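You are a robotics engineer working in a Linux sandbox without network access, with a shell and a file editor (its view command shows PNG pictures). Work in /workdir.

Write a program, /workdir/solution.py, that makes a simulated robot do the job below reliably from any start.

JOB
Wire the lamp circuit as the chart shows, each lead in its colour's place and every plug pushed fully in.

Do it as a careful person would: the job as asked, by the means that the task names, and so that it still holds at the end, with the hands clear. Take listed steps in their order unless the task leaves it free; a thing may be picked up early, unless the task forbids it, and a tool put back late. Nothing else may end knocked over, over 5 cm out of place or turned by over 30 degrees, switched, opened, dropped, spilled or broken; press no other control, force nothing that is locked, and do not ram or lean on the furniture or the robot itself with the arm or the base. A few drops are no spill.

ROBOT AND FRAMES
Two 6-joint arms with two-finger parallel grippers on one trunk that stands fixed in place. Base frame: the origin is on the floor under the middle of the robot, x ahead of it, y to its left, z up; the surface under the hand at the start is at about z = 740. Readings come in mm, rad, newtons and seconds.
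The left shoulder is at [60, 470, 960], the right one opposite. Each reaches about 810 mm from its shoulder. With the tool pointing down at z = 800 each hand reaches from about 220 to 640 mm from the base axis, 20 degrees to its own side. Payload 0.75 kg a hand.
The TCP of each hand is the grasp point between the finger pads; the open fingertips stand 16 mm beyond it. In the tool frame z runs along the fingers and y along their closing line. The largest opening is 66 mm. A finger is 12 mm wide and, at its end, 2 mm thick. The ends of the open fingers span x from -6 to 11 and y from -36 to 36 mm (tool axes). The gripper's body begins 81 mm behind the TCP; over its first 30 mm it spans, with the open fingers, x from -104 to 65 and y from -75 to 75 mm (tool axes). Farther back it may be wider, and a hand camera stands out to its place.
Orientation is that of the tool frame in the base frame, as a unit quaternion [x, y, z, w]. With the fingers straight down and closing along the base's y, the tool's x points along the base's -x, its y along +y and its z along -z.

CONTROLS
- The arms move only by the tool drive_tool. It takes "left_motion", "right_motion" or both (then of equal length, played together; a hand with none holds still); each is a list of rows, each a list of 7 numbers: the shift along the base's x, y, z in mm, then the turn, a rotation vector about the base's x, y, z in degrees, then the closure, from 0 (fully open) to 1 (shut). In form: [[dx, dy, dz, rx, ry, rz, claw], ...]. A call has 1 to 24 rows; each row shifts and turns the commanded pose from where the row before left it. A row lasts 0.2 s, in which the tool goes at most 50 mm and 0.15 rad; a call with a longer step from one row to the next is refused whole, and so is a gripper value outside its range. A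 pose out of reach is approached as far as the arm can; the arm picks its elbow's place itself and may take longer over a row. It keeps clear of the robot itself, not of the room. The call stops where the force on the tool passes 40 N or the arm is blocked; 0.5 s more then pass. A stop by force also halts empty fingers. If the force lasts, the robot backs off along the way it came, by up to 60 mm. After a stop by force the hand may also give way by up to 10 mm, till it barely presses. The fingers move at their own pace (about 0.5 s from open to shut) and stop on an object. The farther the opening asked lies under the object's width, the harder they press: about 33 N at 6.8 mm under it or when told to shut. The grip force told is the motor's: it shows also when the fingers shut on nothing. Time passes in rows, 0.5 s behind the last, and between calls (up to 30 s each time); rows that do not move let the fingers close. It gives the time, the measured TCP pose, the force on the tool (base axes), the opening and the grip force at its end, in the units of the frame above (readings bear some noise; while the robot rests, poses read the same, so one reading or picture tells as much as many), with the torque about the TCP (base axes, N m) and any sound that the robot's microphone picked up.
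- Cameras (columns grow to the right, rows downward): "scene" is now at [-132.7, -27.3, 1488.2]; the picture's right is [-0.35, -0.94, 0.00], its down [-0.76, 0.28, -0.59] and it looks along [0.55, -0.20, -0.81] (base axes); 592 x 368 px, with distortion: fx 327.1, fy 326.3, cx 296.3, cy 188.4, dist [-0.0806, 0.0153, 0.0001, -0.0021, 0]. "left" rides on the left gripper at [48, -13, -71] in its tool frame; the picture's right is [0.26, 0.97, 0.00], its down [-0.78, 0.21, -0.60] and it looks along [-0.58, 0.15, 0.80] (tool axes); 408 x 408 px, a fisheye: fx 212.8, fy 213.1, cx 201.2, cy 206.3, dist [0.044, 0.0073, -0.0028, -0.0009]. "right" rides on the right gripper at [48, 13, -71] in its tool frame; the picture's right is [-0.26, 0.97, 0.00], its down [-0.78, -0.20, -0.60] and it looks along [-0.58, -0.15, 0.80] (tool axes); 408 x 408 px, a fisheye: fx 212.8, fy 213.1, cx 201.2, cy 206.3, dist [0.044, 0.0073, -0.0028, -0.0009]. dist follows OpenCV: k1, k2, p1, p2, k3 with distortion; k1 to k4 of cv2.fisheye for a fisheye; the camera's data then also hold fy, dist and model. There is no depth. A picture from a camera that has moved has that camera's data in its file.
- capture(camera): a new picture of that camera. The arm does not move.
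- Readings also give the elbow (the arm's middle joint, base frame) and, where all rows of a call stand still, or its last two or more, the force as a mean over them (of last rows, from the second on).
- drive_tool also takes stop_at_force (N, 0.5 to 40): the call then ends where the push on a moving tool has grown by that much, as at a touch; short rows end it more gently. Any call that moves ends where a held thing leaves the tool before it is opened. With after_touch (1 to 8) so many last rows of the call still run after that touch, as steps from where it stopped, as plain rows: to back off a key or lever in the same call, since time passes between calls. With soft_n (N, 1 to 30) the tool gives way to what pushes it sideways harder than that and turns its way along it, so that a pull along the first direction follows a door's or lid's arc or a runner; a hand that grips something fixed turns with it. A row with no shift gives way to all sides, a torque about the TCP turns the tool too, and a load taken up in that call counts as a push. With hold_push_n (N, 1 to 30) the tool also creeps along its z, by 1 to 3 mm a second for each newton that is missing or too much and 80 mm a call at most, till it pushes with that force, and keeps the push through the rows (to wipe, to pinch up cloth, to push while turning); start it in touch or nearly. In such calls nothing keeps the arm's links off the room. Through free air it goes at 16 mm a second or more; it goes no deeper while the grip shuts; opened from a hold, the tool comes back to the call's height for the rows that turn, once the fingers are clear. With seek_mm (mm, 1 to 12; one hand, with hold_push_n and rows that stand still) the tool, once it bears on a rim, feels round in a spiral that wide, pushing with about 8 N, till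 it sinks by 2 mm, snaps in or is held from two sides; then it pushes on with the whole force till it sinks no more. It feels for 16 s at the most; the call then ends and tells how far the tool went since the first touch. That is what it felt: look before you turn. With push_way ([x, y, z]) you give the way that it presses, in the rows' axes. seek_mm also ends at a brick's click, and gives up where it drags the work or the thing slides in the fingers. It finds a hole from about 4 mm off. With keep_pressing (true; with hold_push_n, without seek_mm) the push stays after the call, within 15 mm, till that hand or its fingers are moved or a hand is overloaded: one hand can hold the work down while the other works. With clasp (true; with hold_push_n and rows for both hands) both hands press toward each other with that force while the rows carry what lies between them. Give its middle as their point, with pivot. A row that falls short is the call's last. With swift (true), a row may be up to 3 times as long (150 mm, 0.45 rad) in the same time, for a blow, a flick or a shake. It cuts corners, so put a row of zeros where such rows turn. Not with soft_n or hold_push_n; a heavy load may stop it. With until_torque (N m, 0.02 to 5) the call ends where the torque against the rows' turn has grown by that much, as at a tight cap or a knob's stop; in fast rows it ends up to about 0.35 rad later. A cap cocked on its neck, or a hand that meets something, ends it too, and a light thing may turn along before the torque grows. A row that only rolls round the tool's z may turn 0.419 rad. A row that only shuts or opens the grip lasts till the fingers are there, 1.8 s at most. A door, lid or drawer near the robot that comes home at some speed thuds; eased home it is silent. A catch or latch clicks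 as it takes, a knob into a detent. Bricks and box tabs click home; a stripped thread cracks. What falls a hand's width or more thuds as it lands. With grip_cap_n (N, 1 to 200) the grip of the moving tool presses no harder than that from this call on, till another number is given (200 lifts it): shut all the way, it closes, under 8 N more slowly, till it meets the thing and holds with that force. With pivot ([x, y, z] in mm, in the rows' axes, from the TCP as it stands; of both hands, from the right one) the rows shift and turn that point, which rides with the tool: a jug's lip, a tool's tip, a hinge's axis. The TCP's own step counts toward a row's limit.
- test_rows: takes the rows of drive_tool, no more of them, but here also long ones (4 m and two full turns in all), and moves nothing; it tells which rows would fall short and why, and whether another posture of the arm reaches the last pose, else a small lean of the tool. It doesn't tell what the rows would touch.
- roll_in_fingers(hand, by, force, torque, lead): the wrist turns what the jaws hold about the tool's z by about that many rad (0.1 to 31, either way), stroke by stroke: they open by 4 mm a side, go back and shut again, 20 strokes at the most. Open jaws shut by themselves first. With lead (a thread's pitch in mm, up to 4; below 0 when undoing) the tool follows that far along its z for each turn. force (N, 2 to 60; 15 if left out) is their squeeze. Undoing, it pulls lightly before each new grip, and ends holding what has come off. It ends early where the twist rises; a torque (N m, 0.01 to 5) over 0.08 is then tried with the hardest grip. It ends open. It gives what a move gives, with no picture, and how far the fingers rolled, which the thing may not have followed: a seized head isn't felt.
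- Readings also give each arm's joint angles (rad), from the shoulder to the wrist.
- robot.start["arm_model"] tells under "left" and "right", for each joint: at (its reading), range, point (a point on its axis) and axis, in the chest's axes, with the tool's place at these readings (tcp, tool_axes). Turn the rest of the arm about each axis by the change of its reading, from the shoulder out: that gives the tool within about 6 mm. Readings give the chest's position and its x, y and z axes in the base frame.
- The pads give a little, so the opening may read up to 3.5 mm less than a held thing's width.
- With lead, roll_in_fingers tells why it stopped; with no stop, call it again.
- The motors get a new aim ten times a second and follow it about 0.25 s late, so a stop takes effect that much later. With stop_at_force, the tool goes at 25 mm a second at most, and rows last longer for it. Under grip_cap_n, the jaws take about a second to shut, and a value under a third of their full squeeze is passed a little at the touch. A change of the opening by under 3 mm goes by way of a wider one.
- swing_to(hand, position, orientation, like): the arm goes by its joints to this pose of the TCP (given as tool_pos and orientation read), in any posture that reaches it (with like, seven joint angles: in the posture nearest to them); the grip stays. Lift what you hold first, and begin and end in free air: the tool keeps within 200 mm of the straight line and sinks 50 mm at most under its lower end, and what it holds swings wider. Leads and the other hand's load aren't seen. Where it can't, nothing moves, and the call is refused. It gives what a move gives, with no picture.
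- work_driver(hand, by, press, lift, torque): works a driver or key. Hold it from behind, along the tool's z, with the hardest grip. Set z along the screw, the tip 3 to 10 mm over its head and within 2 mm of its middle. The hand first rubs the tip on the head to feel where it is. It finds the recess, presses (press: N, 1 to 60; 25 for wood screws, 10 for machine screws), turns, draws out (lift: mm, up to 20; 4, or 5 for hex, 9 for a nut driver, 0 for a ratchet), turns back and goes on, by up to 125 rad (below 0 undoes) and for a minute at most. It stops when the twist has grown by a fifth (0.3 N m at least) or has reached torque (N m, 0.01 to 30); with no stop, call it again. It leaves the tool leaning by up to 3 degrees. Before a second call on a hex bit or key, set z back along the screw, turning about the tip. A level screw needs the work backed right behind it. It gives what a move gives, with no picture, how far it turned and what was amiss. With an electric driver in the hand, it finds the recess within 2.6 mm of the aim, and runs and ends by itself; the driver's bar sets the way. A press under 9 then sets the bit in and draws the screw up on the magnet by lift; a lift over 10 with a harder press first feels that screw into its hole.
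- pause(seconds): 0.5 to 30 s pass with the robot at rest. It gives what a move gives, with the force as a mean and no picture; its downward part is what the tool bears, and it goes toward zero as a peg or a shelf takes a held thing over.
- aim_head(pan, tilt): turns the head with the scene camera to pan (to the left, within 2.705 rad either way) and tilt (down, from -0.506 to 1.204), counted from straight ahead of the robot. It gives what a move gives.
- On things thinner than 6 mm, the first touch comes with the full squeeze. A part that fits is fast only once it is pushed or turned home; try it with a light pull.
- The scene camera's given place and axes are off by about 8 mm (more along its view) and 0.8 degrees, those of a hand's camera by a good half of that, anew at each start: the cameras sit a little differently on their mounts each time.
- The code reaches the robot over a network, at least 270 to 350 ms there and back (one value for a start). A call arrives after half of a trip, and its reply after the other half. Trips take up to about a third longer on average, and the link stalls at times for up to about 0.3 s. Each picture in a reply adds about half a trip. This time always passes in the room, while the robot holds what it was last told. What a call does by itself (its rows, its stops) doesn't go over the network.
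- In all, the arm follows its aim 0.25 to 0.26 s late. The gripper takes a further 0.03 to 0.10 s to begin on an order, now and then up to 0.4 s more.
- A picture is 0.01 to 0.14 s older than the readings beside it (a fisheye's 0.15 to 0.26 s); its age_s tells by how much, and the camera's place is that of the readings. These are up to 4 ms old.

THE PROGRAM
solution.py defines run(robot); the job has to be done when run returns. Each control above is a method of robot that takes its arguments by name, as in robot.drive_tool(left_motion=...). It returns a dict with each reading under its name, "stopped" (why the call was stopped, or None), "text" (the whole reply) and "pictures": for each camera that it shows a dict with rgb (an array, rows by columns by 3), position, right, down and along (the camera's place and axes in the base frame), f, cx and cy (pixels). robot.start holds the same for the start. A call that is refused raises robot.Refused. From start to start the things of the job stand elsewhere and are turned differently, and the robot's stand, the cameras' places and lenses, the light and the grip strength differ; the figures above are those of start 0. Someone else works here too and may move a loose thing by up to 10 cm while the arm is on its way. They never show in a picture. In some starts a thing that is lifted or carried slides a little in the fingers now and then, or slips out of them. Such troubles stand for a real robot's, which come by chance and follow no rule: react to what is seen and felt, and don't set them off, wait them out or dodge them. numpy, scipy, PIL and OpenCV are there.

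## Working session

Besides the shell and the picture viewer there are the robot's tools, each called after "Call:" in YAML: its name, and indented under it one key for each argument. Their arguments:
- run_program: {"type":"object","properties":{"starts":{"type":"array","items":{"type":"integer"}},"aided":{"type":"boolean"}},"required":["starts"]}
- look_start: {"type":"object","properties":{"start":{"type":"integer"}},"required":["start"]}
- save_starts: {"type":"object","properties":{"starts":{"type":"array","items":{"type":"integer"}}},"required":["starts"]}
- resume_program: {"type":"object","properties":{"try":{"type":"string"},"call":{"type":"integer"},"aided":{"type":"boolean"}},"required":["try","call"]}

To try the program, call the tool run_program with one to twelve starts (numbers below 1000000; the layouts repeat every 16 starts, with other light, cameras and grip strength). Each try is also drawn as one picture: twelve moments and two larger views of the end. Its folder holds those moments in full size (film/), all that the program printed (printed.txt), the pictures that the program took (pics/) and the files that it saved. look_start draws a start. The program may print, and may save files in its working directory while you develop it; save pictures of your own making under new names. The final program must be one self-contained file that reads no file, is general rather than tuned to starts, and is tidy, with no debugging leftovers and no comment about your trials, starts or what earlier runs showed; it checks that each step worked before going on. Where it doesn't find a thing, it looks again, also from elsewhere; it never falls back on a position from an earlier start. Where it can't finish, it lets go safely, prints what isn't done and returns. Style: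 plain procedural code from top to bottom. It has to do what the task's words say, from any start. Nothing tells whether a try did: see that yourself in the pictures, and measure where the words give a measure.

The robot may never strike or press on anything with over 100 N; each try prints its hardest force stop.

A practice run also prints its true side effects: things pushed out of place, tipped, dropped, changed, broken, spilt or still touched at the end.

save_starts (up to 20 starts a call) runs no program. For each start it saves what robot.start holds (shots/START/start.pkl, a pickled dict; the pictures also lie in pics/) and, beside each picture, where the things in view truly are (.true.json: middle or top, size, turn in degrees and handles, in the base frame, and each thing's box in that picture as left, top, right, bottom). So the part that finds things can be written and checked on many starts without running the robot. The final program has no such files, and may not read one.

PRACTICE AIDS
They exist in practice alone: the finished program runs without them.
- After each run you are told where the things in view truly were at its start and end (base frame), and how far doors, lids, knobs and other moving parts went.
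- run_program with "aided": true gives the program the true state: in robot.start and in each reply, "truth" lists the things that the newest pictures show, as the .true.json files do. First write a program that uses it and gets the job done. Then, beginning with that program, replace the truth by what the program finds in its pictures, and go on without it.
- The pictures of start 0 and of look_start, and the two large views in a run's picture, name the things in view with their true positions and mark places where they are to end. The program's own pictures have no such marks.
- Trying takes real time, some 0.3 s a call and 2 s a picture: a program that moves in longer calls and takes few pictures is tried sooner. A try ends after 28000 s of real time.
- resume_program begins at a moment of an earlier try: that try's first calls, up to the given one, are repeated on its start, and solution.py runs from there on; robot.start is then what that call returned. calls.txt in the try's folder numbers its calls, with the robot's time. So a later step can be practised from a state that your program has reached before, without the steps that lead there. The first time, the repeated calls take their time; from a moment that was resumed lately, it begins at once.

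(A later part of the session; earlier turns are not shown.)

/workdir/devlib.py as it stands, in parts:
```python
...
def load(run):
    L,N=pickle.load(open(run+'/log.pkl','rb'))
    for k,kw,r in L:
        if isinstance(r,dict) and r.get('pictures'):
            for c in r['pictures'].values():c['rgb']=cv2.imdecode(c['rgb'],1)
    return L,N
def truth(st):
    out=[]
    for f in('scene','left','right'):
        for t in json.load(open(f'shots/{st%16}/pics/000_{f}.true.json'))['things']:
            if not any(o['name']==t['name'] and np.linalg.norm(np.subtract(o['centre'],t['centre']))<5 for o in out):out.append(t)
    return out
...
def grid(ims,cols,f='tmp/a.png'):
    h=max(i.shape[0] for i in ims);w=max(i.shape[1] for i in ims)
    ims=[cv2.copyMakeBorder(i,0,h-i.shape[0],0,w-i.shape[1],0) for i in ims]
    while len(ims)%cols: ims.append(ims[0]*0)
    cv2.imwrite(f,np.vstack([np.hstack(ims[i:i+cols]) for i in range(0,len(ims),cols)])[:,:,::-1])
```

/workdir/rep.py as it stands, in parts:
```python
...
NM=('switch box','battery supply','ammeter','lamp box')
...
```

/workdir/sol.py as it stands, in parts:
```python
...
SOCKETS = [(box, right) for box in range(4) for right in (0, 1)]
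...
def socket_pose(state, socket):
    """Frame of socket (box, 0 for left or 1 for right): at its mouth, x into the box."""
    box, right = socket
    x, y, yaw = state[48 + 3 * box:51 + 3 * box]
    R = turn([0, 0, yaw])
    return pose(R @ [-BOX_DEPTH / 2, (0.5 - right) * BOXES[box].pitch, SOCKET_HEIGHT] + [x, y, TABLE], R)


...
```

```bash
cd /workdir; cat parts/d_plug.py parts/e_plan.py parts/dev.py; cat devlib.py rep.py box_moves.py mont.py
```

```text
def ramp(value, low, high):
    return np.clip((value - low) / (high - low), 0, 1)


def likeness(tint, colour):
    """0 to 1 for how much pixels, given as log ratios to the wood, look like a lead of this colour."""
    warm, yellow, light = tint[..., 0] - tint[..., 1], tint[..., 1] - tint[..., 2], tint.mean(-1)
    if colour == "red":
        return ramp(warm, 0.25, 0.55)
    if colour == "yellow":
        return ramp(yellow, 0.2, 0.5) * ramp(warm, 0.45, 0.25)
    if colour == "blue":
        return ramp(warm + yellow, -0.6, -1.0)
    return ramp(light, -0.45, -0.8) * ramp(warm, 0.35, 0.15) * ramp(warm + yellow, -1.05, -0.8) * ramp(yellow, 0.45, 0.25)


def solid(sections):
    """Corners of a bar with rounded square sections, in the plug's frame: at its tip, x along the pin."""
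    angles = np.radians(np.add.outer([0, 90, 180, 270], [1, 30, 60, 89]).ravel())
    ways = np.c_[np.cos(angles), np.sin(angles)]
    return np.vstack([np.c_[np.full(16, -back), np.sign(ways) * (half - radius) + ways * radius]
                      for back, half, radius in sections])


def plug_outline(camera, eye, mask, plug):
    """Visible points of a plug's outline, their pixels and outward normals, and the part that each is on."""
    hulls, rows = [], []
    for part, sections in enumerate(PLUG):
        corners = solid(sections)
        uv = pixels(camera, eye, carry(plug, corners))
        order = cv2.convexHull(uv.astype(np.float32), returnPoints=False)[:, 0]
        hulls.append(uv[order].astype(np.float32))
        loop = np.c_[corners, uv][np.r_[order, order[0]]]
        length = np.r_[0, np.linalg.norm(np.diff(loop[:, 3:], axis=0), axis=1).cumsum()]
        at = np.arange(0, length[-1], 1.0 if part == 0 else 1.5)
        points = np.transpose([np.interp(at, length, column) for column in loop.T[:3]])
        uv = pixels(camera, eye, carry(plug, points))
        normals = (np.roll(uv, -1, 0) - np.roll(uv, 1, 0))[:, ::-1] * [1, -1]
        rows.append(np.c_[points, uv, normals / np.linalg.norm(normals, axis=1)[:, None], np.full(len(at), part)])
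    rows = np.vstack(rows[:3])
    beyond = rows[:, 3:5] + 2 * rows[:, 5:7]
    free = [all(cv2.pointPolygonTest(hull, tuple(b), True) < -1 for hull in hulls) for b in beyond]
    rows = rows[np.array(free) & (sample(mask, rows[None, :, 3:5])[0] > 0.99)]
    return rows[:, :3], rows[:, 3:5], rows[:, 5:7], rows[:, 7].astype(int)


def fit_plug(camera, eye, mask, colour, guess, spread, reaches=(7, 5, 3, 2.5, 2.5)):
    """Pose of a plug near the guess, from its outline against the wood, and the share of the outline that fits."""
    def place(v):
        return guess @ pose([-30, 0, 0]) @ pose(v[:3] * spread[:3], turn(v[3:] * spread[3:])) @ pose([30, 0, 0])

    shares = camera["image"] / (camera["image"].sum(2, keepdims=True) + 30) * 300
    if colour == "black":
        body = 0.8 * np.ptp(camera["image"], axis=2) + 0.3 * camera["image"].mean(2)
    else:
        body = shares @ np.float32(AGAINST_WOOD[colour])
    images = [shares @ np.float32(AGAINST_WOOD["pin"]), body]
    v = np.zeros(6)
    for reach in reaches:
        points, uv, normals, parts = plug_outline(camera, eye, mask, place(v))
        if len(points) < 20:
            return guess, 0.0
        (pin, pin_clear), (edge, clear) = [trace_edges(image, uv, normals, reach, 2.5) for image in images]
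        edge, clear = np.where(parts[:, None] == 0, pin, edge), np.where(parts == 0, pin_clear & (reach < 4), clear)

        slopes = np.transpose([((pixels(camera, eye, carry(place(v + 0.01 * e), points)) - uv) * normals).sum(1) / 0.01
                               for e in np.eye(6)])[clear]
        wanted = (((edge - uv) * normals).sum(1) - np.where(parts == 0, HALO["pin"], HALO[colour]))[clear]
        change = np.zeros(6)
        for scale in np.geomspace(reach, 0.25 * reach, 6):
            weights = 0.5 / (scale ** 2 + (wanted - slopes @ change) ** 2)
            change = np.linalg.solve(slopes.T * weights @ slopes + np.eye(6), slopes.T * weights @ wanted - v)
        v = v + change
    return place(v), (np.abs(wanted - slopes @ change) < 0.9).sum() / len(points)


def lying(x, y, heading):
    """Pose of a plug whose body's middle lies there on the table."""
    return pose([x, y, TABLE + 6], turn([0, 0, heading])) @ pose([30, 0, 0])


def plug_kernels(headings, cell):
    """For each heading, weights that favour a plug's body and relief on bare table."""
    x, y = np.meshgrid(*[np.arange(-22, 23) * cell] * 2, indexing="ij")
    kernels = []
    for heading in headings:
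        a, b = x * np.cos(heading) + y * np.sin(heading), np.abs(y * np.cos(heading) - x * np.sin(heading))
        zones = [(1.0, (np.abs(a) < 14) & (b < 5.5)), (0.3, (np.abs(a + 24) < 7) & (b < 2.5)),
                 (-1.0, (np.abs(a) < 20) & (np.abs(b - 14) < 3)), (-0.4, (np.abs(a - 26) < 6) & (b < 7)),
                 (-0.3, (np.abs(a + 27) < 5) & (np.abs(b - 8) < 2.5))]
        kernels.append(sum(gain * zone / zone.sum() for gain, zone in zones).ravel())
    return np.float32(kernels)


def spot_plugs(camera, eye, mask, colour, xs, ys):
    """Rough poses of what look like plugs of one colour on this part of the table, the likeliest first."""
    cell, headings = 1.5, np.radians(np.arange(-180, 180, 10))
    grid = table_grid(np.arange(*xs, cell), np.arange(*ys, cell), TABLE + 7)
    uv = pixels(camera, eye, grid)
    colours, seen = sample(camera["log"], uv), sample(mask, uv) > 0.5
    wooden = seen & (colours[..., 0] - colours[..., 2] > 0.3)
    if wooden.sum() < 500:
        return []
    like = np.float32(likeness(colours - np.median(colours[wooden], 0), colour) * seen)
    spots = cv2.blur(like, (5, 5)) - cv2.blur(like, (25, 25)) > 0.35
    scores = sliding_window_view(np.pad(like, 22), (45, 45))[spots].reshape(-1, 45 * 45) @ plug_kernels(headings, cell).T
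    places, plugs = grid[spots], []
    while len(scores) and scores.max() > 0.5:
        spot, heading = np.unravel_index(scores.argmax(), scores.shape)
        plugs.append((lying(*places[spot, :2], headings[heading]), scores.max()))
        scores[np.all(np.abs(carry(np.linalg.inv(plugs[-1][0]), places) + [35, 0, 0]) < [40, 11, 10], axis=1)] = 0
    return plugs


def find_plugs(camera, eye, mask, colour):
    """Poses of the plugs of one colour that lie on the table, wholly in a hand's picture."""
    plugs = []
    for guess, score in spot_plugs(camera, eye, mask, colour, eye[0, 3] + [-130, 210], eye[1, 3] + [-190, 190]):
        if score > 0.85:
            plug, share = fit_plug(camera, eye, mask, colour, guess, LYING_SPREAD)
            axis = pixels(camera, eye, carry(plug, np.linspace([-5, 0, 0], [-55, 0, 0], 8)))
            if share > 0.5 and sample(mask, axis[None]).min() > 0.5:
                plugs.append(plug)
    return plugs


def box_pose(w, box):
    x, y, yaw = w.state[48 + 3 * box:51 + 3 * box]
    return pose([x, y, TABLE], turn([0, 0, yaw]))


def box_corners(box, margin):
    return np.array([[x * (BOX_DEPTH / 2 + margin), y * (BOXES[box].width / 2 + margin), z]
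                     for x in (-1, 1) for y in (-1, 1) for z in (0, BOXES[box].height)])


def clearance(w, goal, width):
    """Least distance of the gripper at this pose from the boxes and from the robot's deck."""
    fingers = [finger_point(width, side, depth, front, True)
               for side in (1, -1) for depth in range(0, 96, 12) for front in (True, False)]
    body = [[x, side * y, z] for side in (1, -1)
            for x, y, z in ((-104, 30, -81), (-70, 30, -81), (-40, 75, -81), (40, 75, -81), (70, 30, -90))]
    points = carry(goal, fingers + body)
    least = np.maximum(points[:, 0] - DECK[0], points[:, 2] - DECK[1]).min()
    for box in range(4):
        beyond = np.abs(carry(np.linalg.inv(box_pose(w, box)), points)) - box_corners(box, 0)[-1]
        least = min(least, beyond.max(1).min())
    return least


def strain(w, arm, goal, width=OPENING):
    """How awkward a tool pose is for an arm: over 100 where it is out of the question."""
    room = clearance(w, goal, width)
    q = joints_for(arm, goal, WORK_POSTURE, arm.errors) if room > 3 else None
    if q is None or q[2] < 0.55 or q[4] < 0.15 or np.any(q < arm.limits[:, 0] + 0.06) or np.any(q > arm.limits[:, 1] - 0.06):
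        return 1000.0
    return (np.maximum([(q[1] - 1.0) / 0.1, (1.1 - q[2]) / 0.3, (0.5 - q[4]) / 0.15, (10 - room) / 4], 0) ** 2).sum()


def grip_pose(tilt, ahead):
    """Tool pose in the frame of a lying plug, with the fingertips on the table on both sides of it."""
    lean = np.radians(tilt)
    return pose([-ahead, 0, 16 * np.cos(lean) + 7.5 * np.sin(lean) - 6], hand_axes(0, tilt))


def best_roll(w, arm, socket, grip):
    """Strain and turn about the pin with which an arm best pushes a plug, held so, into a socket."""
    frame, options = socket_pose(w.state, socket), []
    for degrees in (0, 10, 20, 30):
        roll = pose(axes=turn([-arm.side * np.radians(degrees), 0, 0]))
        options.append(((degrees / 15) ** 2 + strain(w, arm, frame @ pose([PIN, 0, 0]) @ roll @ grip), degrees, roll))
    return min(options)[::2]


def pin_hidden(arm, grip):
    """How far (mm) the line from the camera to the pin's far side cuts into the nearer finger."""
    cut = 0
    for x, y, z in np.linspace(np.linalg.inv(grip)[:3, 3], arm.mount[:3, 3], 40):
        front, rear = [finger_point(12, 1, 16 - z, edge, False) for edge in (True, False)]
        if front[0] < x < rear[0]:
            cut = max(cut, abs(y) + 1.5 - rear[1])
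    return cut


def plan_grip(w, plug, socket):
    """Cost, arm and grip with which to take a lying plug to its socket."""
    options = []
    for arm in w.arms:
        for rank, (tilt, ahead) in enumerate(GRIPS):
            grip = grip_pose(tilt, ahead)
            cost = 0.2 * rank + 1.0 * pin_hidden(arm, grip) + strain(w, arm, plug @ grip)
            if cost < 100:
                cost += best_roll(w, arm, socket, grip)[0]
            options.append((cost, arm, grip))
    return min(options, key=lambda option: option[0])


import pickle as _pickle, traceback as _tb, time as _time
LOG = []
def _pack(r):
    r = dict(r)
    if r.get('pictures'):
        r['pictures'] = {k: dict(c, rgb=cv2.imencode('.png', c['rgb'])[1]) for k, c in r['pictures'].items()}
    return r
class _Rec:
    def __init__(s, robot):
        s.r = robot; s.start = robot.start; s.Refused = robot.Refused; LOG.append(('start', {}, _pack(robot.start)))
    def __getattr__(s, name):
        def call(**kw):
            try: r = getattr(s.r, name)(**kw)
            except s.Refused as e:
                LOG.append((name, kw, str(e))); raise
            LOG.append((name, kw, _pack(r))); return r
        return call
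NOTES = []
def note(tag, **kw): NOTES.append((len(LOG) - 1, tag, kw))
_run = run
def run(robot):
    t = _time.process_time()
    try: _run(_Rec(robot))
    except Exception: print(_tb.format_exc()[-900:])
    _pickle.dump((LOG, NOTES), open('log.pkl', 'wb')); print('cpu', round(_time.process_time() - t))
import pickle,numpy as np,cv2,glob,json
np.set_printoptions(precision=2,suppress=True,linewidth=220)
def load(run):
    L,N=pickle.load(open(run+'/log.pkl','rb'))
    for k,kw,r in L:
        if isinstance(r,dict) and r.get('pictures'):
            for c in r['pictures'].values():c['rgb']=cv2.imdecode(c['rgb'],1)
    return L,N
def truth(st):
    out=[]
    for f in('scene','left','right'):
        for t in json.load(open(f'shots/{st%16}/pics/000_{f}.true.json'))['things']:
            if not any(o['name']==t['name'] and np.linalg.norm(np.subtract(o['centre'],t['centre']))<5 for o in out):out.append(t)
    return out
def prep(c):
    c['image']=c['rgb'].astype(np.float32);c['log']=np.log(c['image']+10);return c
def grid(ims,cols,f='tmp/a.png'):
    h=max(i.shape[0] for i in ims);w=max(i.shape[1] for i in ims)
    ims=[cv2.copyMakeBorder(i,0,h-i.shape[0],0,w-i.shape[1],0) for i in ims]
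    while len(ims)%cols: ims.append(ims[0]*0)
    cv2.imwrite(f,np.vstack([np.hstack(ims[i:i+cols]) for i in range(0,len(ims),cols)])[:,:,::-1])
from devlib import *
from sol import *
import sys
NM=('switch box','battery supply','ammeter','lamp box')
def tr(L,i):
    for j in range(i,-1,-1):
        if isinstance(L[j][2],dict) and L[j][2].get('truth'): return L[j][2]['truth']
def relsock(L,i,col,s,near=None):
    T=tr(L,i)
    if T is None: return ''
    T=T['things'] if isinstance(T,dict) else T
    b=[t for t in T if t['name']==NM[s[0]]];P=[t for t in T if t['name']==col+' banana plug']
    if not b or not P:return '?'
    st=np.zeros(60);st[48+3*s[0]:51+3*s[0]]=b[0]['centre'][:2]+[np.radians(b[0]['yaw']+90)];F=socket_pose(st,s)
    p=min(P,key=lambda t:np.linalg.norm(F[:3,3]-[25,0,0]-t['centre']));h=np.radians(p['yaw']+90)
    return 'true tip %s yaw %d box %s'%(carry(np.linalg.inv(F),p['centre']+29.5*np.array([np.cos(h),np.sin(h),0])).round(1),p['yaw']-b[0]['yaw'],b[0]['centre'][:2]+[b[0]['yaw']+90])
r1=lambda x:np.round(x,1).tolist()
if __name__=='__main__':
    L,N=load('runs/'+sys.argv[1]);want=[int(a) for a in sys.argv[2:]];n=-1;col=None
    for i,tag,k in N:
        if tag=='plan':n+=1;col,s=k['colour'],k['socket']
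        if n not in want:continue
        if tag=='plan':print('==',n,i,col,s,k['arm'],'tilt',round(np.degrees(np.arcsin(k['grip'][0,2]))),-k['grip'][0,3],'cost %.1f'%k['cost'],r1(middle(k['plug'])))
        elif tag=='look':print('  look',i,k['seen'],r1(socket_pose(k['state'],s)[:3,3]),relsock(L,i,col,s) if k['held'] is not None or k['tool'][2,3]>800 else '')
        elif tag=='hover':print(' hover',k['plug'] is not None and r1(middle(k['plug'])))
        elif tag=='down':print(' down',r1(k['e']),r1(k['rot']*57.3),r1(k['f']))
        elif tag=='fit':print(' fit %.2f'%k['share'],r1(middle(k['plug'])))
        elif tag=='shut':print(' shut',k['width'],r1(k['held'][:3,3]))
        elif tag=='held':print(' held %.2f'%k['share'],r1((np.linalg.inv(k['before'])@k['held'])[:3,3]),r1(gap(np.linalg.inv(k['before'])@k['held'],np.eye(4))[3:]*57.3))
        elif tag=='run':print(' run',k['before'],r1(k['e']),r1(k['f']),r1(k['rot']*57.3) if k['before']<1 else '')
        elif tag=='push':print(' push d%.1f f%.1f'%(k['depth'],k['felt']),r1(k['side']),r1(k['f']),L[i][2]['stopped'] or '')
        else:print(' ',tag,i,{a:(np.round(b,2).tolist() if isinstance(b,(np.ndarray,float)) else b) for a,b in k.items()})
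from rep import *
L,N=load('runs/'+sys.argv[1]);last={}
tags={}
for i,t,k in N:tags.setdefault(i,[]).append(t+(' '+k['result'] if t=='result' else ''))
for i,(m,kw,r) in enumerate(L):
    if isinstance(r,dict) and r.get('truth'):
        T=r['truth'];T=T['things'] if isinstance(T,dict) else T
        for t in T:
            if t['name'] in NM:
                if t['name'] in last and np.linalg.norm(np.subtract(t['centre'],last[t['name']][1]))>float(sys.argv[2]):print(t['name'],last[t['name']],i,t['centre'],t['yaw'],tags.get(i))
                last[t['name']]=(i,t['centre'])
print([(i,k['result']) for i,t,k in N if t=='result'])
import sys,cv2,numpy as np,glob
# usage: mont.py out cols scale files...
out,cols,sc=sys.argv[1],int(sys.argv[2]),float(sys.argv[3])
ims=[]
for f in sys.argv[4:]:
    im=cv2.imread(f)
    if im.shape[0]==im.shape[1] and ('left' in f or 'right' in f): im=im[::-1,::-1].copy()
    im=cv2.resize(im,None,fx=sc,fy=sc,interpolation=cv2.INTER_CUBIC if sc>=1 else cv2.INTER_AREA)
    cv2.putText(im,f.split('/')[-1][:-4],(3,14),0,0.5,(255,255,255),1)
    ims.append(im)
h=max(i.shape[0] for i in ims);w=max(i.shape[1] for i in ims)
ims=[cv2.copyMakeBorder(i,0,h-i.shape[0],0,w-i.shape[1],0) for i in ims]
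while len(ims)%cols: ims.append(ims[0]*0)
cv2.imwrite(out,np.vstack([np.hstack(ims[i:i+cols]) for i in range(0,len(ims),cols)]))
```

```bash
cd /workdir; ls runs/014_start6; python3 box_moves.py 014_start6 4; cat runs/014_start6/printed.txt | head -30
```

```text
calls.txt
film
film.png
log.pkl
pics
printed.txt
solution.py
switch box (157, [595.0, 194.0, 780.0]) 158 [600.0, 199.0, 780.0] -90.0 ['push']
ammeter (194, [592.0, -94.0, 803.0]) 195 [598.0, -96.0, 802.0] -87.0 ['push']
battery supply (385, [601.0, 55.0, 795.0]) 386 [370.0, -179.0, 796.0] -60.0 None
[(66, 'in'), (69, 'no plan'), (125, 'in'), (165, 'in'), (201, 'in'), (236, 'in'), (305, 'in'), (342, 'in'), (347, 'not found'), (385, 'in')]
red in; red no plan; blu in; yel in; blu in; bla in; red in; bla in; yel not found; yel in; Traceback (most recent call last):
  File "solution.py", line 1056, in run
    try: _run(_Rec(robot))
         ~~~~^^^^^^^^^^^^^
  File "solution.py", line 1024, in run
    jobs = loose_plugs(w, *overview(w))
TypeError: Value after * must be an iterable, not NoneType

cpu 63
```

View /workdir/runs/014_start6/film.png

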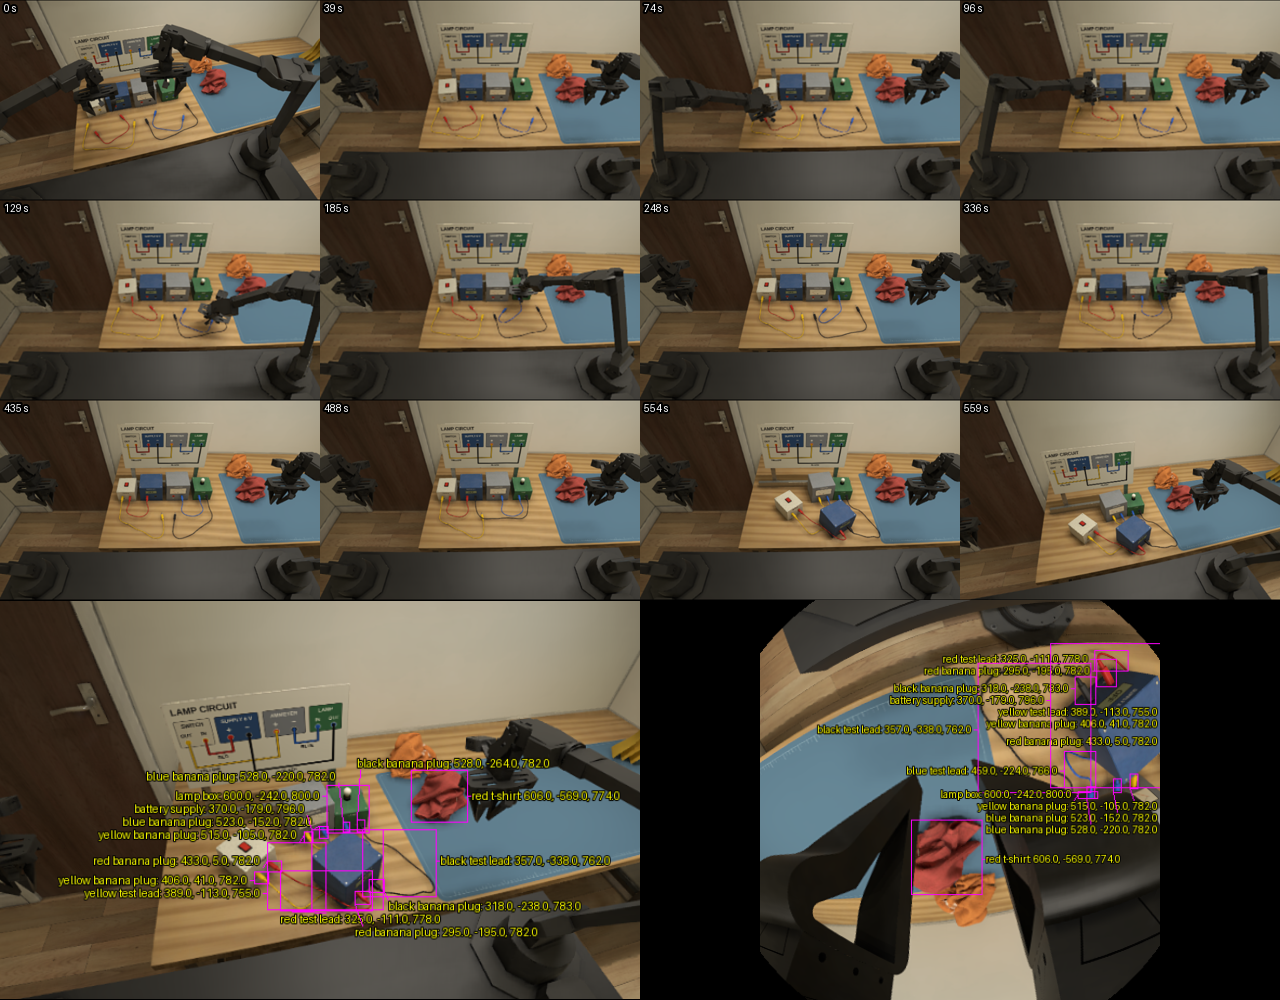

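```bash
cd /workdir; python3 rep.py 014_start6 9; cat > pics_of.py <<'E'
from devlib import *
import sys
L,N=load('runs/'+sys.argv[1]);a,b=int(sys.argv[2]),int(sys.argv[3]);ims=[]
for i in range(a,min(b+1,len(L))):
    m,kw,r=L[i]
    if m=='capture':
        im=r['pictures'][kw['camera']]['rgb']
        if kw['camera']!='scene':im=im[::-1,::-1]
        im=np.ascontiguousarray(im);cv2.putText(im,str(i),(3,14),0,0.5,(255,255,255),1);ims.append(im)
grid(ims,int(sys.argv[4]) if len(sys.argv)>4 else 4)
E
python3 pics_of.py 014_start6 348 385; tail -12 runs/014_start6/calls.txt
```

```text
== 9 350 yellow (2, 0) right tilt 25 35.0 cost 2.1 [419.5, -8.8, 746.0]
  look 352 [(2, 0)] [539.0, -70.8, 782.0] true tip [-88.1  71.2 -36. ] yaw 6 box [600.0, -95.0, 1.0]
 hover [421.5, -4.4, 743.9]
 down [-1.2, -1.5, -1.0] [-0.1, 0.2, -6.1] [-4.2, -7.3, 1.9]
 down [0.2, 1.8, 0.4] [-0.0, 0.2, -5.9] [-3.9, -7.9, 2.0]
  look 355 [(2, 0)] [541.3, -69.0, 782.0] 
 fit 0.62 [424.3, -2.2, 742.5]
 down [-0.6, 2.8, 2.1] [0.5, -0.3, -5.8] [-6.4, -7.2, 5.6]
  look 357 [(2, 0)] [541.2, -69.1, 782.0] 
 fit 0.57 [423.4, -1.9, 744.0]
 shut 11.5 [-25.0, 0.0, 29.0]
  look 360 [(2, 0)] [541.1, -69.2, 782.0] true tip [-62.7  23.1  25. ] yaw -1 box [600.0, -95.0, 1.0]
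 held 0.69 [7.4, 0.4, 0.2] [-0.5, 1.1, 0.4]
 run 50 [-3.2, 5.9, 4.6] [1.8, 5.5, 1.0] 
 run 34 [-3.5, 0.6, -2.4] [-2.9, 0.1, 1.4] 
 run 22 [-0.6, 0.2, -2.3] [-4.5, -3.4, 1.2] 
  look 364 [] [541.1, -69.2, 782.0] true tip [-25.1   2.5   4. ] yaw -1 box [600.0, -95.0, 1.0]
 run 13 [-0.1, 0.9, -0.9] [-6.1, -4.1, 0.2] 
  look 366 [] [541.1, -69.2, 782.0] true tip [-15.1   1.3   5. ] yaw -1 box [600.0, -95.0, 1.0]
 run 7 [-0.2, 1.5, -0.1] [-5.6, -3.7, 1.1] 
  look 368 [] [541.1, -69.2, 782.0] true tip [-10.1   1.7   5. ] yaw 0 box [600.0, -95.0, 1.0]
 run 3 [-1.8, 2.2, -0.5] [-6.4, -3.0, 1.9] 
 run -2 [-2.0, 3.0, -0.1] [-6.9, -2.2, 0.7] [0.7, 0.6, 2.1]
  look 371 [] [541.1, -69.2, 782.0] true tip [-2.1  1.6  1. ] yaw 0 box [600.0, -95.0, 1.0]
 push d3.6 f1.3 [3.6, -0.2, -0.8] [-1.3, -1.9, 0.3] 
 push d4.2 f7.3 [4.3, 0.0, -1.0] [-7.3, -3.9, 4.7] 
 push d11.1 f0.0 [11.1, -1.1, -1.2] [0.6, 5.7, -2.6] 
 push d13.3 f6.4 [13.3, -0.9, -0.9] [-6.4, -2.9, 2.1] 
 push d15.7 f8.9 [15.8, 0.1, -0.9] [-8.9, -0.1, 1.0] 
 push d17.8 f10.0 [17.9, 0.8, -0.9] [-10.0, 0.8, 0.2] 
 push d20.7 f12.9 [20.8, 0.6, -1.0] [-12.9, -0.7, -0.2] 
 push d21.0 f19.5 [21.1, 0.9, -0.9] [-19.5, 0.3, 3.2] 
 push d20.9 f0.0 [21.0, 0.5, -0.8] [4.7, -2.8, -1.7] stopped in row 3 (right hand): the arm was blocked; the commanded pose is now the measured one
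  look 381 [] [541.1, -69.2, 782.0] true tip [16.5  0.   0. ] yaw 0 box [601.0, -95.0, 0.0]
  poke 382 {'at': [2.7, -1.12], 'went_in': np.True_}
  look 385 [] [541.1, -69.2, 782.0] true tip [16.5  0.5  0. ] yaw 1 box [601.0, -95.0, 0.0]
  result 385 {'result': 'in'}
381 543.0 s capture
382 544.6 s drive_tool
383 546.2 s drive_tool
384 547.7 s drive_tool
385 548.0 s capture
386 552.6 s drive_tool
387 554.0 s aim_head
388 554.3 s capture
389 556.0 s aim_head
390 556.3 s capture
391 558.1 s aim_head
392 558.4 s capture
```

View /workdir/tmp/a.png

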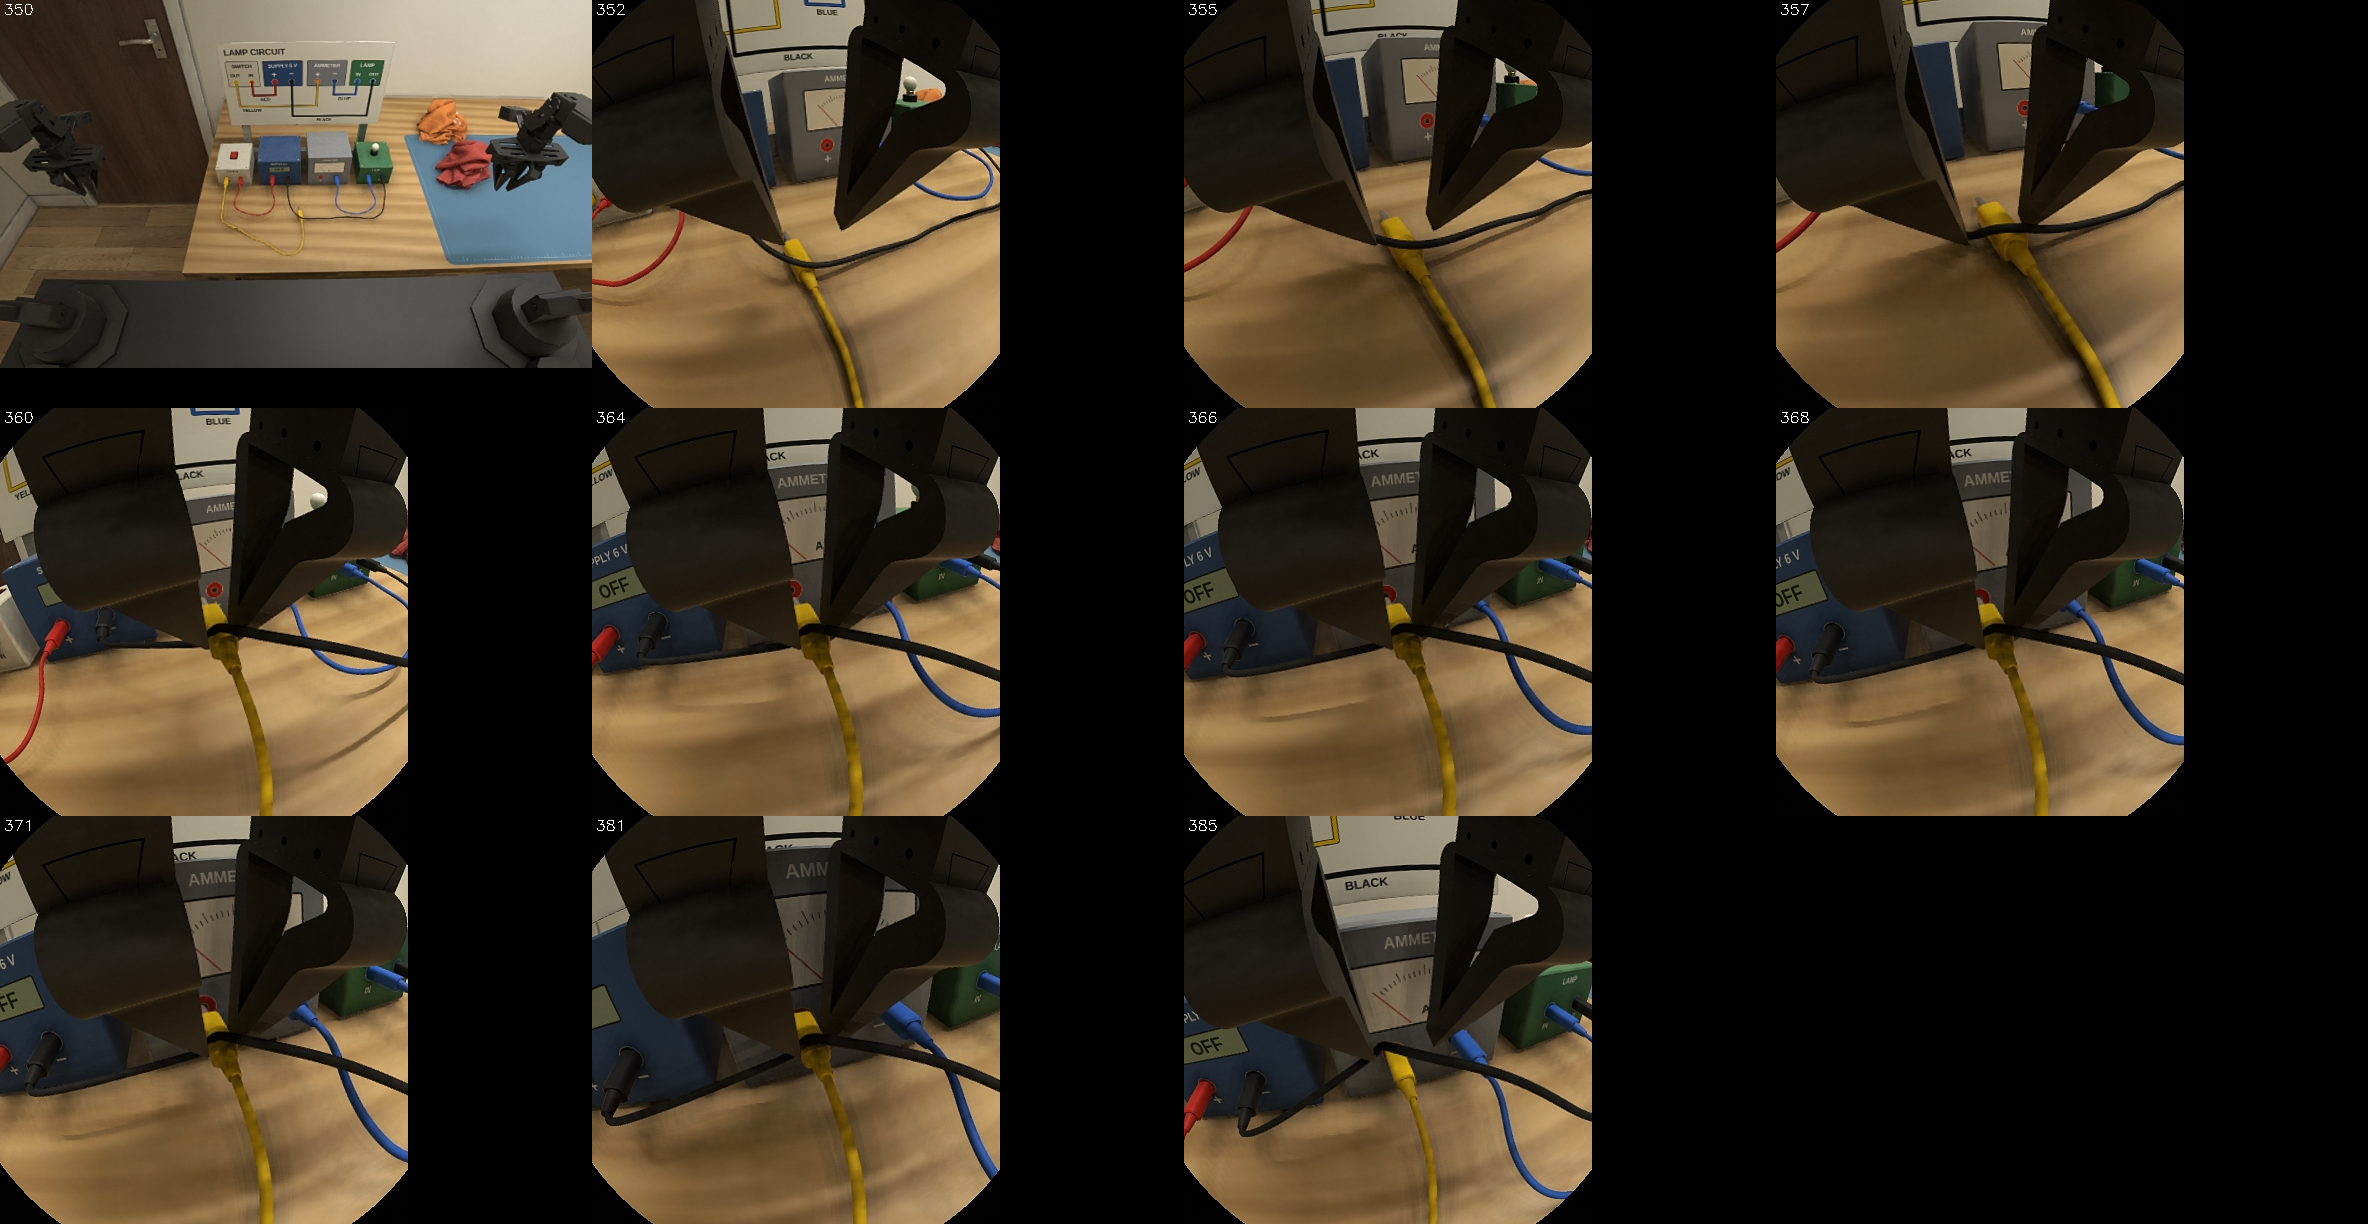

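```bash
cd /workdir; cat > res.py <<'E'
from devlib import *
import sys
for run in sys.argv[1:]:
    L,N=load('runs/'+run);n=-1;out=[]
    for i,t,k in N:
        if t=='plan':n+=1;p=(n,i,k['colour'][:3],k['socket'],k['arm'][0]);pk=0
        if t=='poke':pk+=1
        if t=='result':out.append('%d:%d-%d %s%d%d%s %s%s'%(p[0],p[1],i,p[2],*p[3],p[4],k['result'],'(%d)'%pk if pk else ''))
    print(run,' | '.join(out))
E
python3 res.py 014_start{5,0,15,1,6,14}
```

```text
014_start5 0:34-69 red01l in(1) | 1:72-104 red10l in(1) | 2:107-139 blu21r in(1) | 3:142-177 blu30r in(1) | 4:180-222 yel00l in(1) | 5:225-258 bla31r in(1) | 6:261-294 bla11l in(1) | 7:297-331 yel20l in(1)
014_start0 0:36-69 red01l in(1) | 1:72-125 red10l in(2) | 2:128-161 blu21r in(1) | 3:164-230 blu30r in(3) | 4:233-267 yel00l in(1) | 5:270-319 bla31r in(2) | 6:322-374 yel20r in(2) | 7:377-377 bla11l no plan | 8:379-379 bla11l no plan | 9:381-381 bla11l no plan | 10:383-383 bla11l no plan | 11:385-385 bla11l no plan | 12:387-387 bla11l no plan
014_start15 0:38-190 red01l missed(8) | 1:193-227 red10r in(1) | 2:230-242 blu30r no grip | 3:245-280 blu21r in(1) | 4:283-317 yel20r in(1) | 5:320-320 bla11r no plan | 6:322-354 red01l in(1) | 7:357-390 yel00l in(1) | 8:393-427 blu30r in(1) | 9:430-580 bla31r missed(8) | 10:583-620 bla11r in(1) | 11:623-691 bla31r in(3)
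014_start1 0:36-70 red01l in(1) | 1:73-83 red10l no grip | 2:86-120 blu21r in(1) | 3:123-156 blu30r in(1) | 4:159-193 yel00l in(1) | 5:196-231 bla31r in(1) | 6:234-266 red10l in(1) | 7:269-300 bla11l in(1) | 8:303-314 yel20l no grip | 9:317-350 yel20l in(1)
014_start6 0:34-66 red01l in(1) | 1:69-69 red10l no plan | 2:71-125 blu30r in(2) | 3:128-165 yel00l in(1) | 4:168-201 blu21r in(1) | 5:204-236 bla31r in(1) | 6:239-305 red10l in(3) | 7:308-342 bla11r in(1) | 8:345-347 yel20r not found | 9:350-385 yel20r in(1)
014_start14 0:36-69 red01l in(1) | 1:72-139 red10l in(3) | 2:142-176 blu21r in(1) | 3:179-212 blu30r in(1) | 4:215-247 yel00l in(1) | 5:250-281 bla31r in(1) | 6:284-322 yel20r in(1) | 7:325-376 bla11r in(2)
```

```bash
cd /workdir; python3 rep.py 014_start1 1 8; python3 rep.py 014_start15 2; cat > pics_of.py <<'E'
from devlib import *
import sys
# usage: pics_of.py cols run:a-b run:a-b ...
ims=[];cache={}
for spec in sys.argv[2:]:
    run,rng=spec.split(':');a,b=map(int,(rng.split('-')*2)[:2])
    if run not in cache:cache[run]=load('runs/'+run)[0]
    L=cache[run]
    for i in range(a,min(b+1,len(L))):
        m,kw,r=L[i]
        if m=='capture':
            im=r['pictures'][kw['camera']]['rgb']
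            im=im[::-1,::-1] if kw['camera']!='scene' else cv2.resize(im[90:294,170:410],(408,347),interpolation=cv2.INTER_CUBIC)
            im=np.ascontiguousarray(im);cv2.putText(im,run[4:]+' '+str(i),(3,14),0,0.5,(255,255,255),1);ims.append(im)
grid(ims,int(sys.argv[1]))
E
python3 pics_of.py 4 014_start1:73-83 014_start1:303-314 014_start15:230-242
```

```text
== 1 73 red (1, 0) left tilt 15 38.0 cost 0.2 [373.0, 126.1, 746.0]
  look 75 [(1, 1)] [488.0, 181.7, 782.0] true tip [15.3 97.1  0. ] yaw 6 box [550.0, 155.0, 0.0]
 hover [367.7, 122.6, 744.8]
 down [-2.9, 1.9, -2.5] [0.7, 0.3, 1.7] [-3.7, 5.5, 2.5]
 down [-2.4, -3.0, 0.4] [0.6, 0.4, 1.7] [-3.5, 3.8, 2.3]
  look 78 [(1, 1)] [487.8, 181.8, 782.0] 
 fit 0.99 [368.4, 123.0, 743.9]
 down [0.6, -6.9, 9.7] [0.0, -0.2, 0.8] [-11.6, 10.7, 20.9]
  look 80 [] [487.8, 181.8, 782.0] 
 fit 0.89 [368.6, 122.9, 744.0]
 shut 0.0 [-30.4, 0.0, 32.0]
  result 83 {'result': 'no grip'}
== 8 303 yellow (2, 0) left tilt 20 36.0 cost 0.1 [380.5, 99.0, 746.0]
  look 305 [] [489.9, 32.1, 782.0] true tip [-84.5  62.5 -36. ] yaw -3 box [551.0, 3.0, 0.0]
 hover [376.8, 96.0, 743.4]
  look 307 [] [489.9, 32.1, 782.0] true tip [-84.5  62.5 -36. ] yaw -3 box [551.0, 3.0, 0.0]
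 hover [376.2, 95.9, 743.8]
 down [-1.6, -2.0, 1.5] [-0.7, -0.3, -0.0] [-2.8, 3.1, 1.8]
 down [-2.0, 1.2, -1.1] [-0.5, -0.2, -0.0] [-3.6, 5.4, 2.5]
  look 310 [] [489.9, 32.1, 782.0] 
 fit 0.77 [377.7, 95.6, 743.2]
 down [-0.1, -2.8, 1.6] [-0.9, -0.2, 0.2] [-6.7, 7.0, 8.9]
  look 312 [] [489.9, 32.1, 782.0] 
 fit 0.13 [384.4, 97.4, 746.3]
  result 314 {'result': 'no grip'}
== 2 230 blue (3, 0) right tilt 10 42.0 cost 1.0 [364.0, -327.9, 746.0]
  look 232 [] [442.8, -273.4, 782.0] true tip [-49.9 -62.8 -36. ] yaw 2 box [494.0, -299.0, -6.0]
 hover [359.8, -327.8, 743.0]
  look 234 [] [442.8, -273.4, 782.0] true tip [-49.9 -62.8 -36. ] yaw 2 box [494.0, -299.0, -6.0]
 hover [360.5, -327.4, 744.0]
 down [-0.7, 0.2, -1.2] [0.7, 0.4, -0.4] [-4.3, -1.9, 2.4]
 down [-1.4, 0.1, 0.2] [0.8, 0.4, -0.2] [-3.2, -0.9, 2.8]
  look 237 [] [442.8, -273.4, 782.0] 
 fit 0.93 [359.8, -327.7, 744.6]
 down [-1.4, 0.3, 0.8] [0.6, 0.4, 0.5] [-12.0, -2.9, 20.3]
  look 239 [] [442.8, -273.4, 782.0] 
 fit 0.89 [359.5, -327.5, 745.3]
 shut 15.2 [-40.4, 0.0, 19.3]
  result 242 {'result': 'no grip'}
```

View /workdir/tmp/a.png

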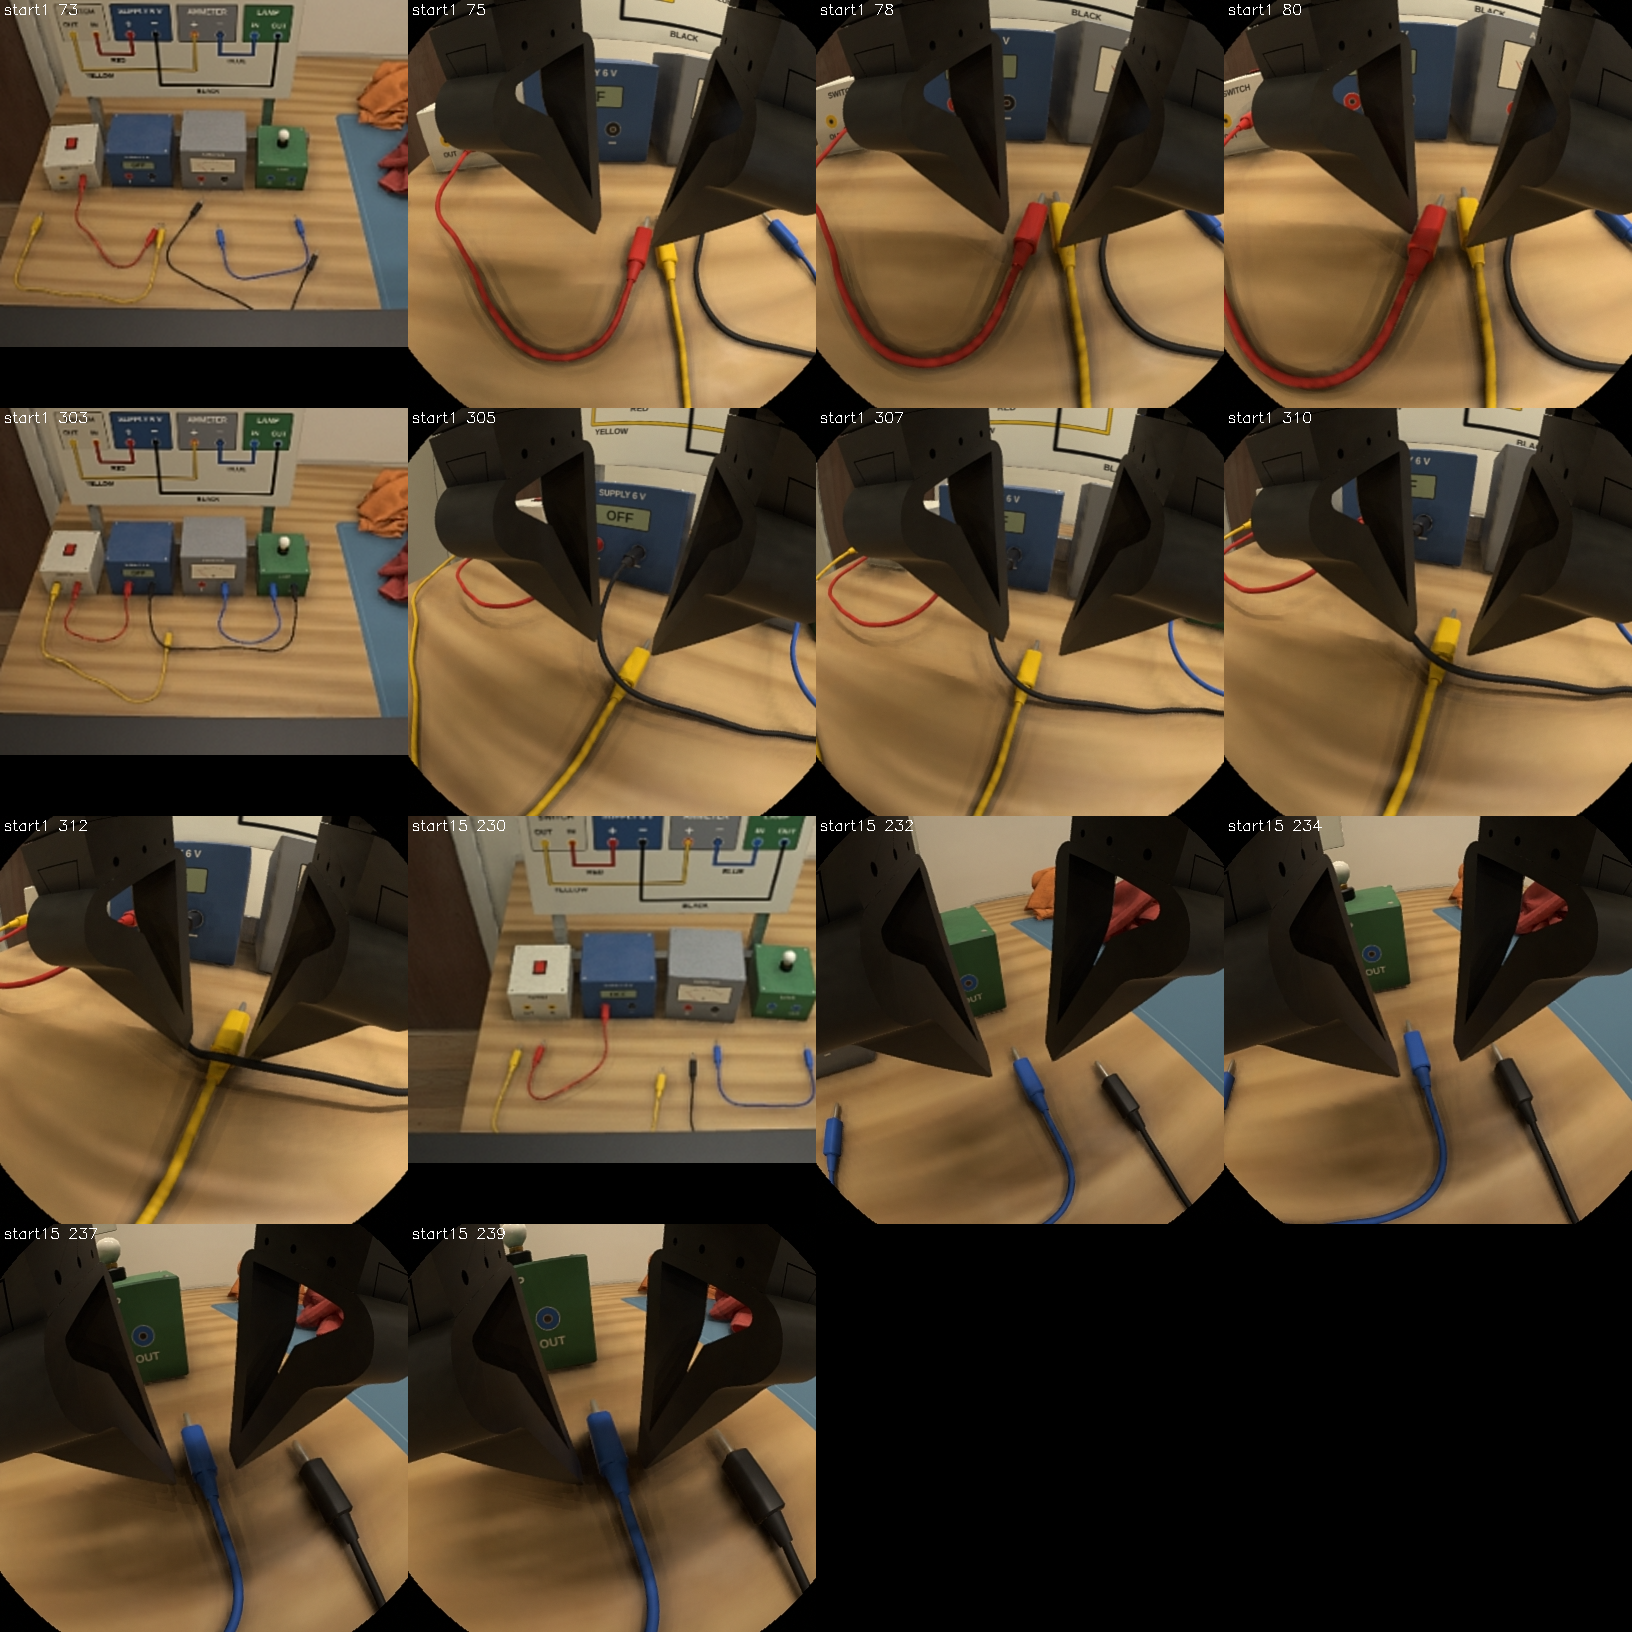

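```bash
cd /workdir; cat > an17.py <<'E'
from rep import *
for st in range(16):
    T=truth(st);B=[[t for t in T if t['name']==n][0] for n in NM]
    s=np.zeros(60)
    for i,b in enumerate(B):s[48+3*i:51+3*i]=b['centre'][:2]+[np.radians(b['yaw']+90)]
    o=socket_pose(s,(1,1))[:3,3]
    P=sorted([t for t in T if 'banana' in t['name']],key=lambda t:-t['centre'][1])
    print(st,'face',o[:2].round(),' '.join('%s(%d,%d,%d)'%(p['name'][:3],p['centre'][0]-o[0],p['centre'][1]-o[1],(p['yaw']+90+180)%360-180) for p in P))
print([ (k,(socket_pose(s,k)[:2,3]-o[:2]).round()) for k in SOCKETS])
E
python3 an17.py; python3 pics_of.py 4 014_start5:261 014_start5:297 014_start0:322 014_start0:377 014_start15:283 014_start15:320 014_start14:284 014_start14:325
```

```text
0 face [432.  33.] yel(-76,203,1) red(-68,170,-9) red(-94,12,-9) yel(-72,-50,1) bla(-51,-101,-2) blu(-58,-144,-17) blu(-106,-297,-17) bla(-59,-355,-2)
1 face [490. 131.] yel(-98,226,-5) red(-88,176,-17) red(-135,23,-17) yel(-122,-27,-5) bla(-55,-95,-29) blu(-122,-143,10) blu(-96,-301,10) bla(-177,-318,-29)
2 face [540.  81.] yel(-83,230,6) red(-58,172,-4) red(-71,13,-4) yel(-56,-23,6) bla(-97,-75,1) blu(-64,-135,-17) blu(-111,-288,-17) bla(-93,-329,1)
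3 face [440. -19.] yel(-92,226,7) red(-73,177,-10) red(-100,19,-10) yel(-62,-26,7) bla(-78,-104,4) blu(-73,-136,-1) blu(-77,-296,-1) bla(-59,-358,4)
4 face [487.  31.] yel(-107,238,4) red(-91,185,-6) red(-109,25,-6) yel(-89,-15,4) bla(-151,-60,4) blu(-133,-102,15) blu(-91,-257,15) bla(-134,-314,4)
5 face [490. 131.] yel(-73,218,4) red(-94,160,0) red(-95,0,0) yel(-57,-36,4) bla(-88,-103,-8) blu(-97,-142,11) blu(-66,-299,11) bla(-125,-354,-8)Traceback (most recent call last):
  File "/workdir/an17.py", line 3, in <module>
    T=truth(st);B=[[t for t in T if t['name']==n][0] for n in NM]
                   ~~~~~~~~~~~~~~~~~~~~~~~~~~~~~~^^^
IndexError: list index out of range
```

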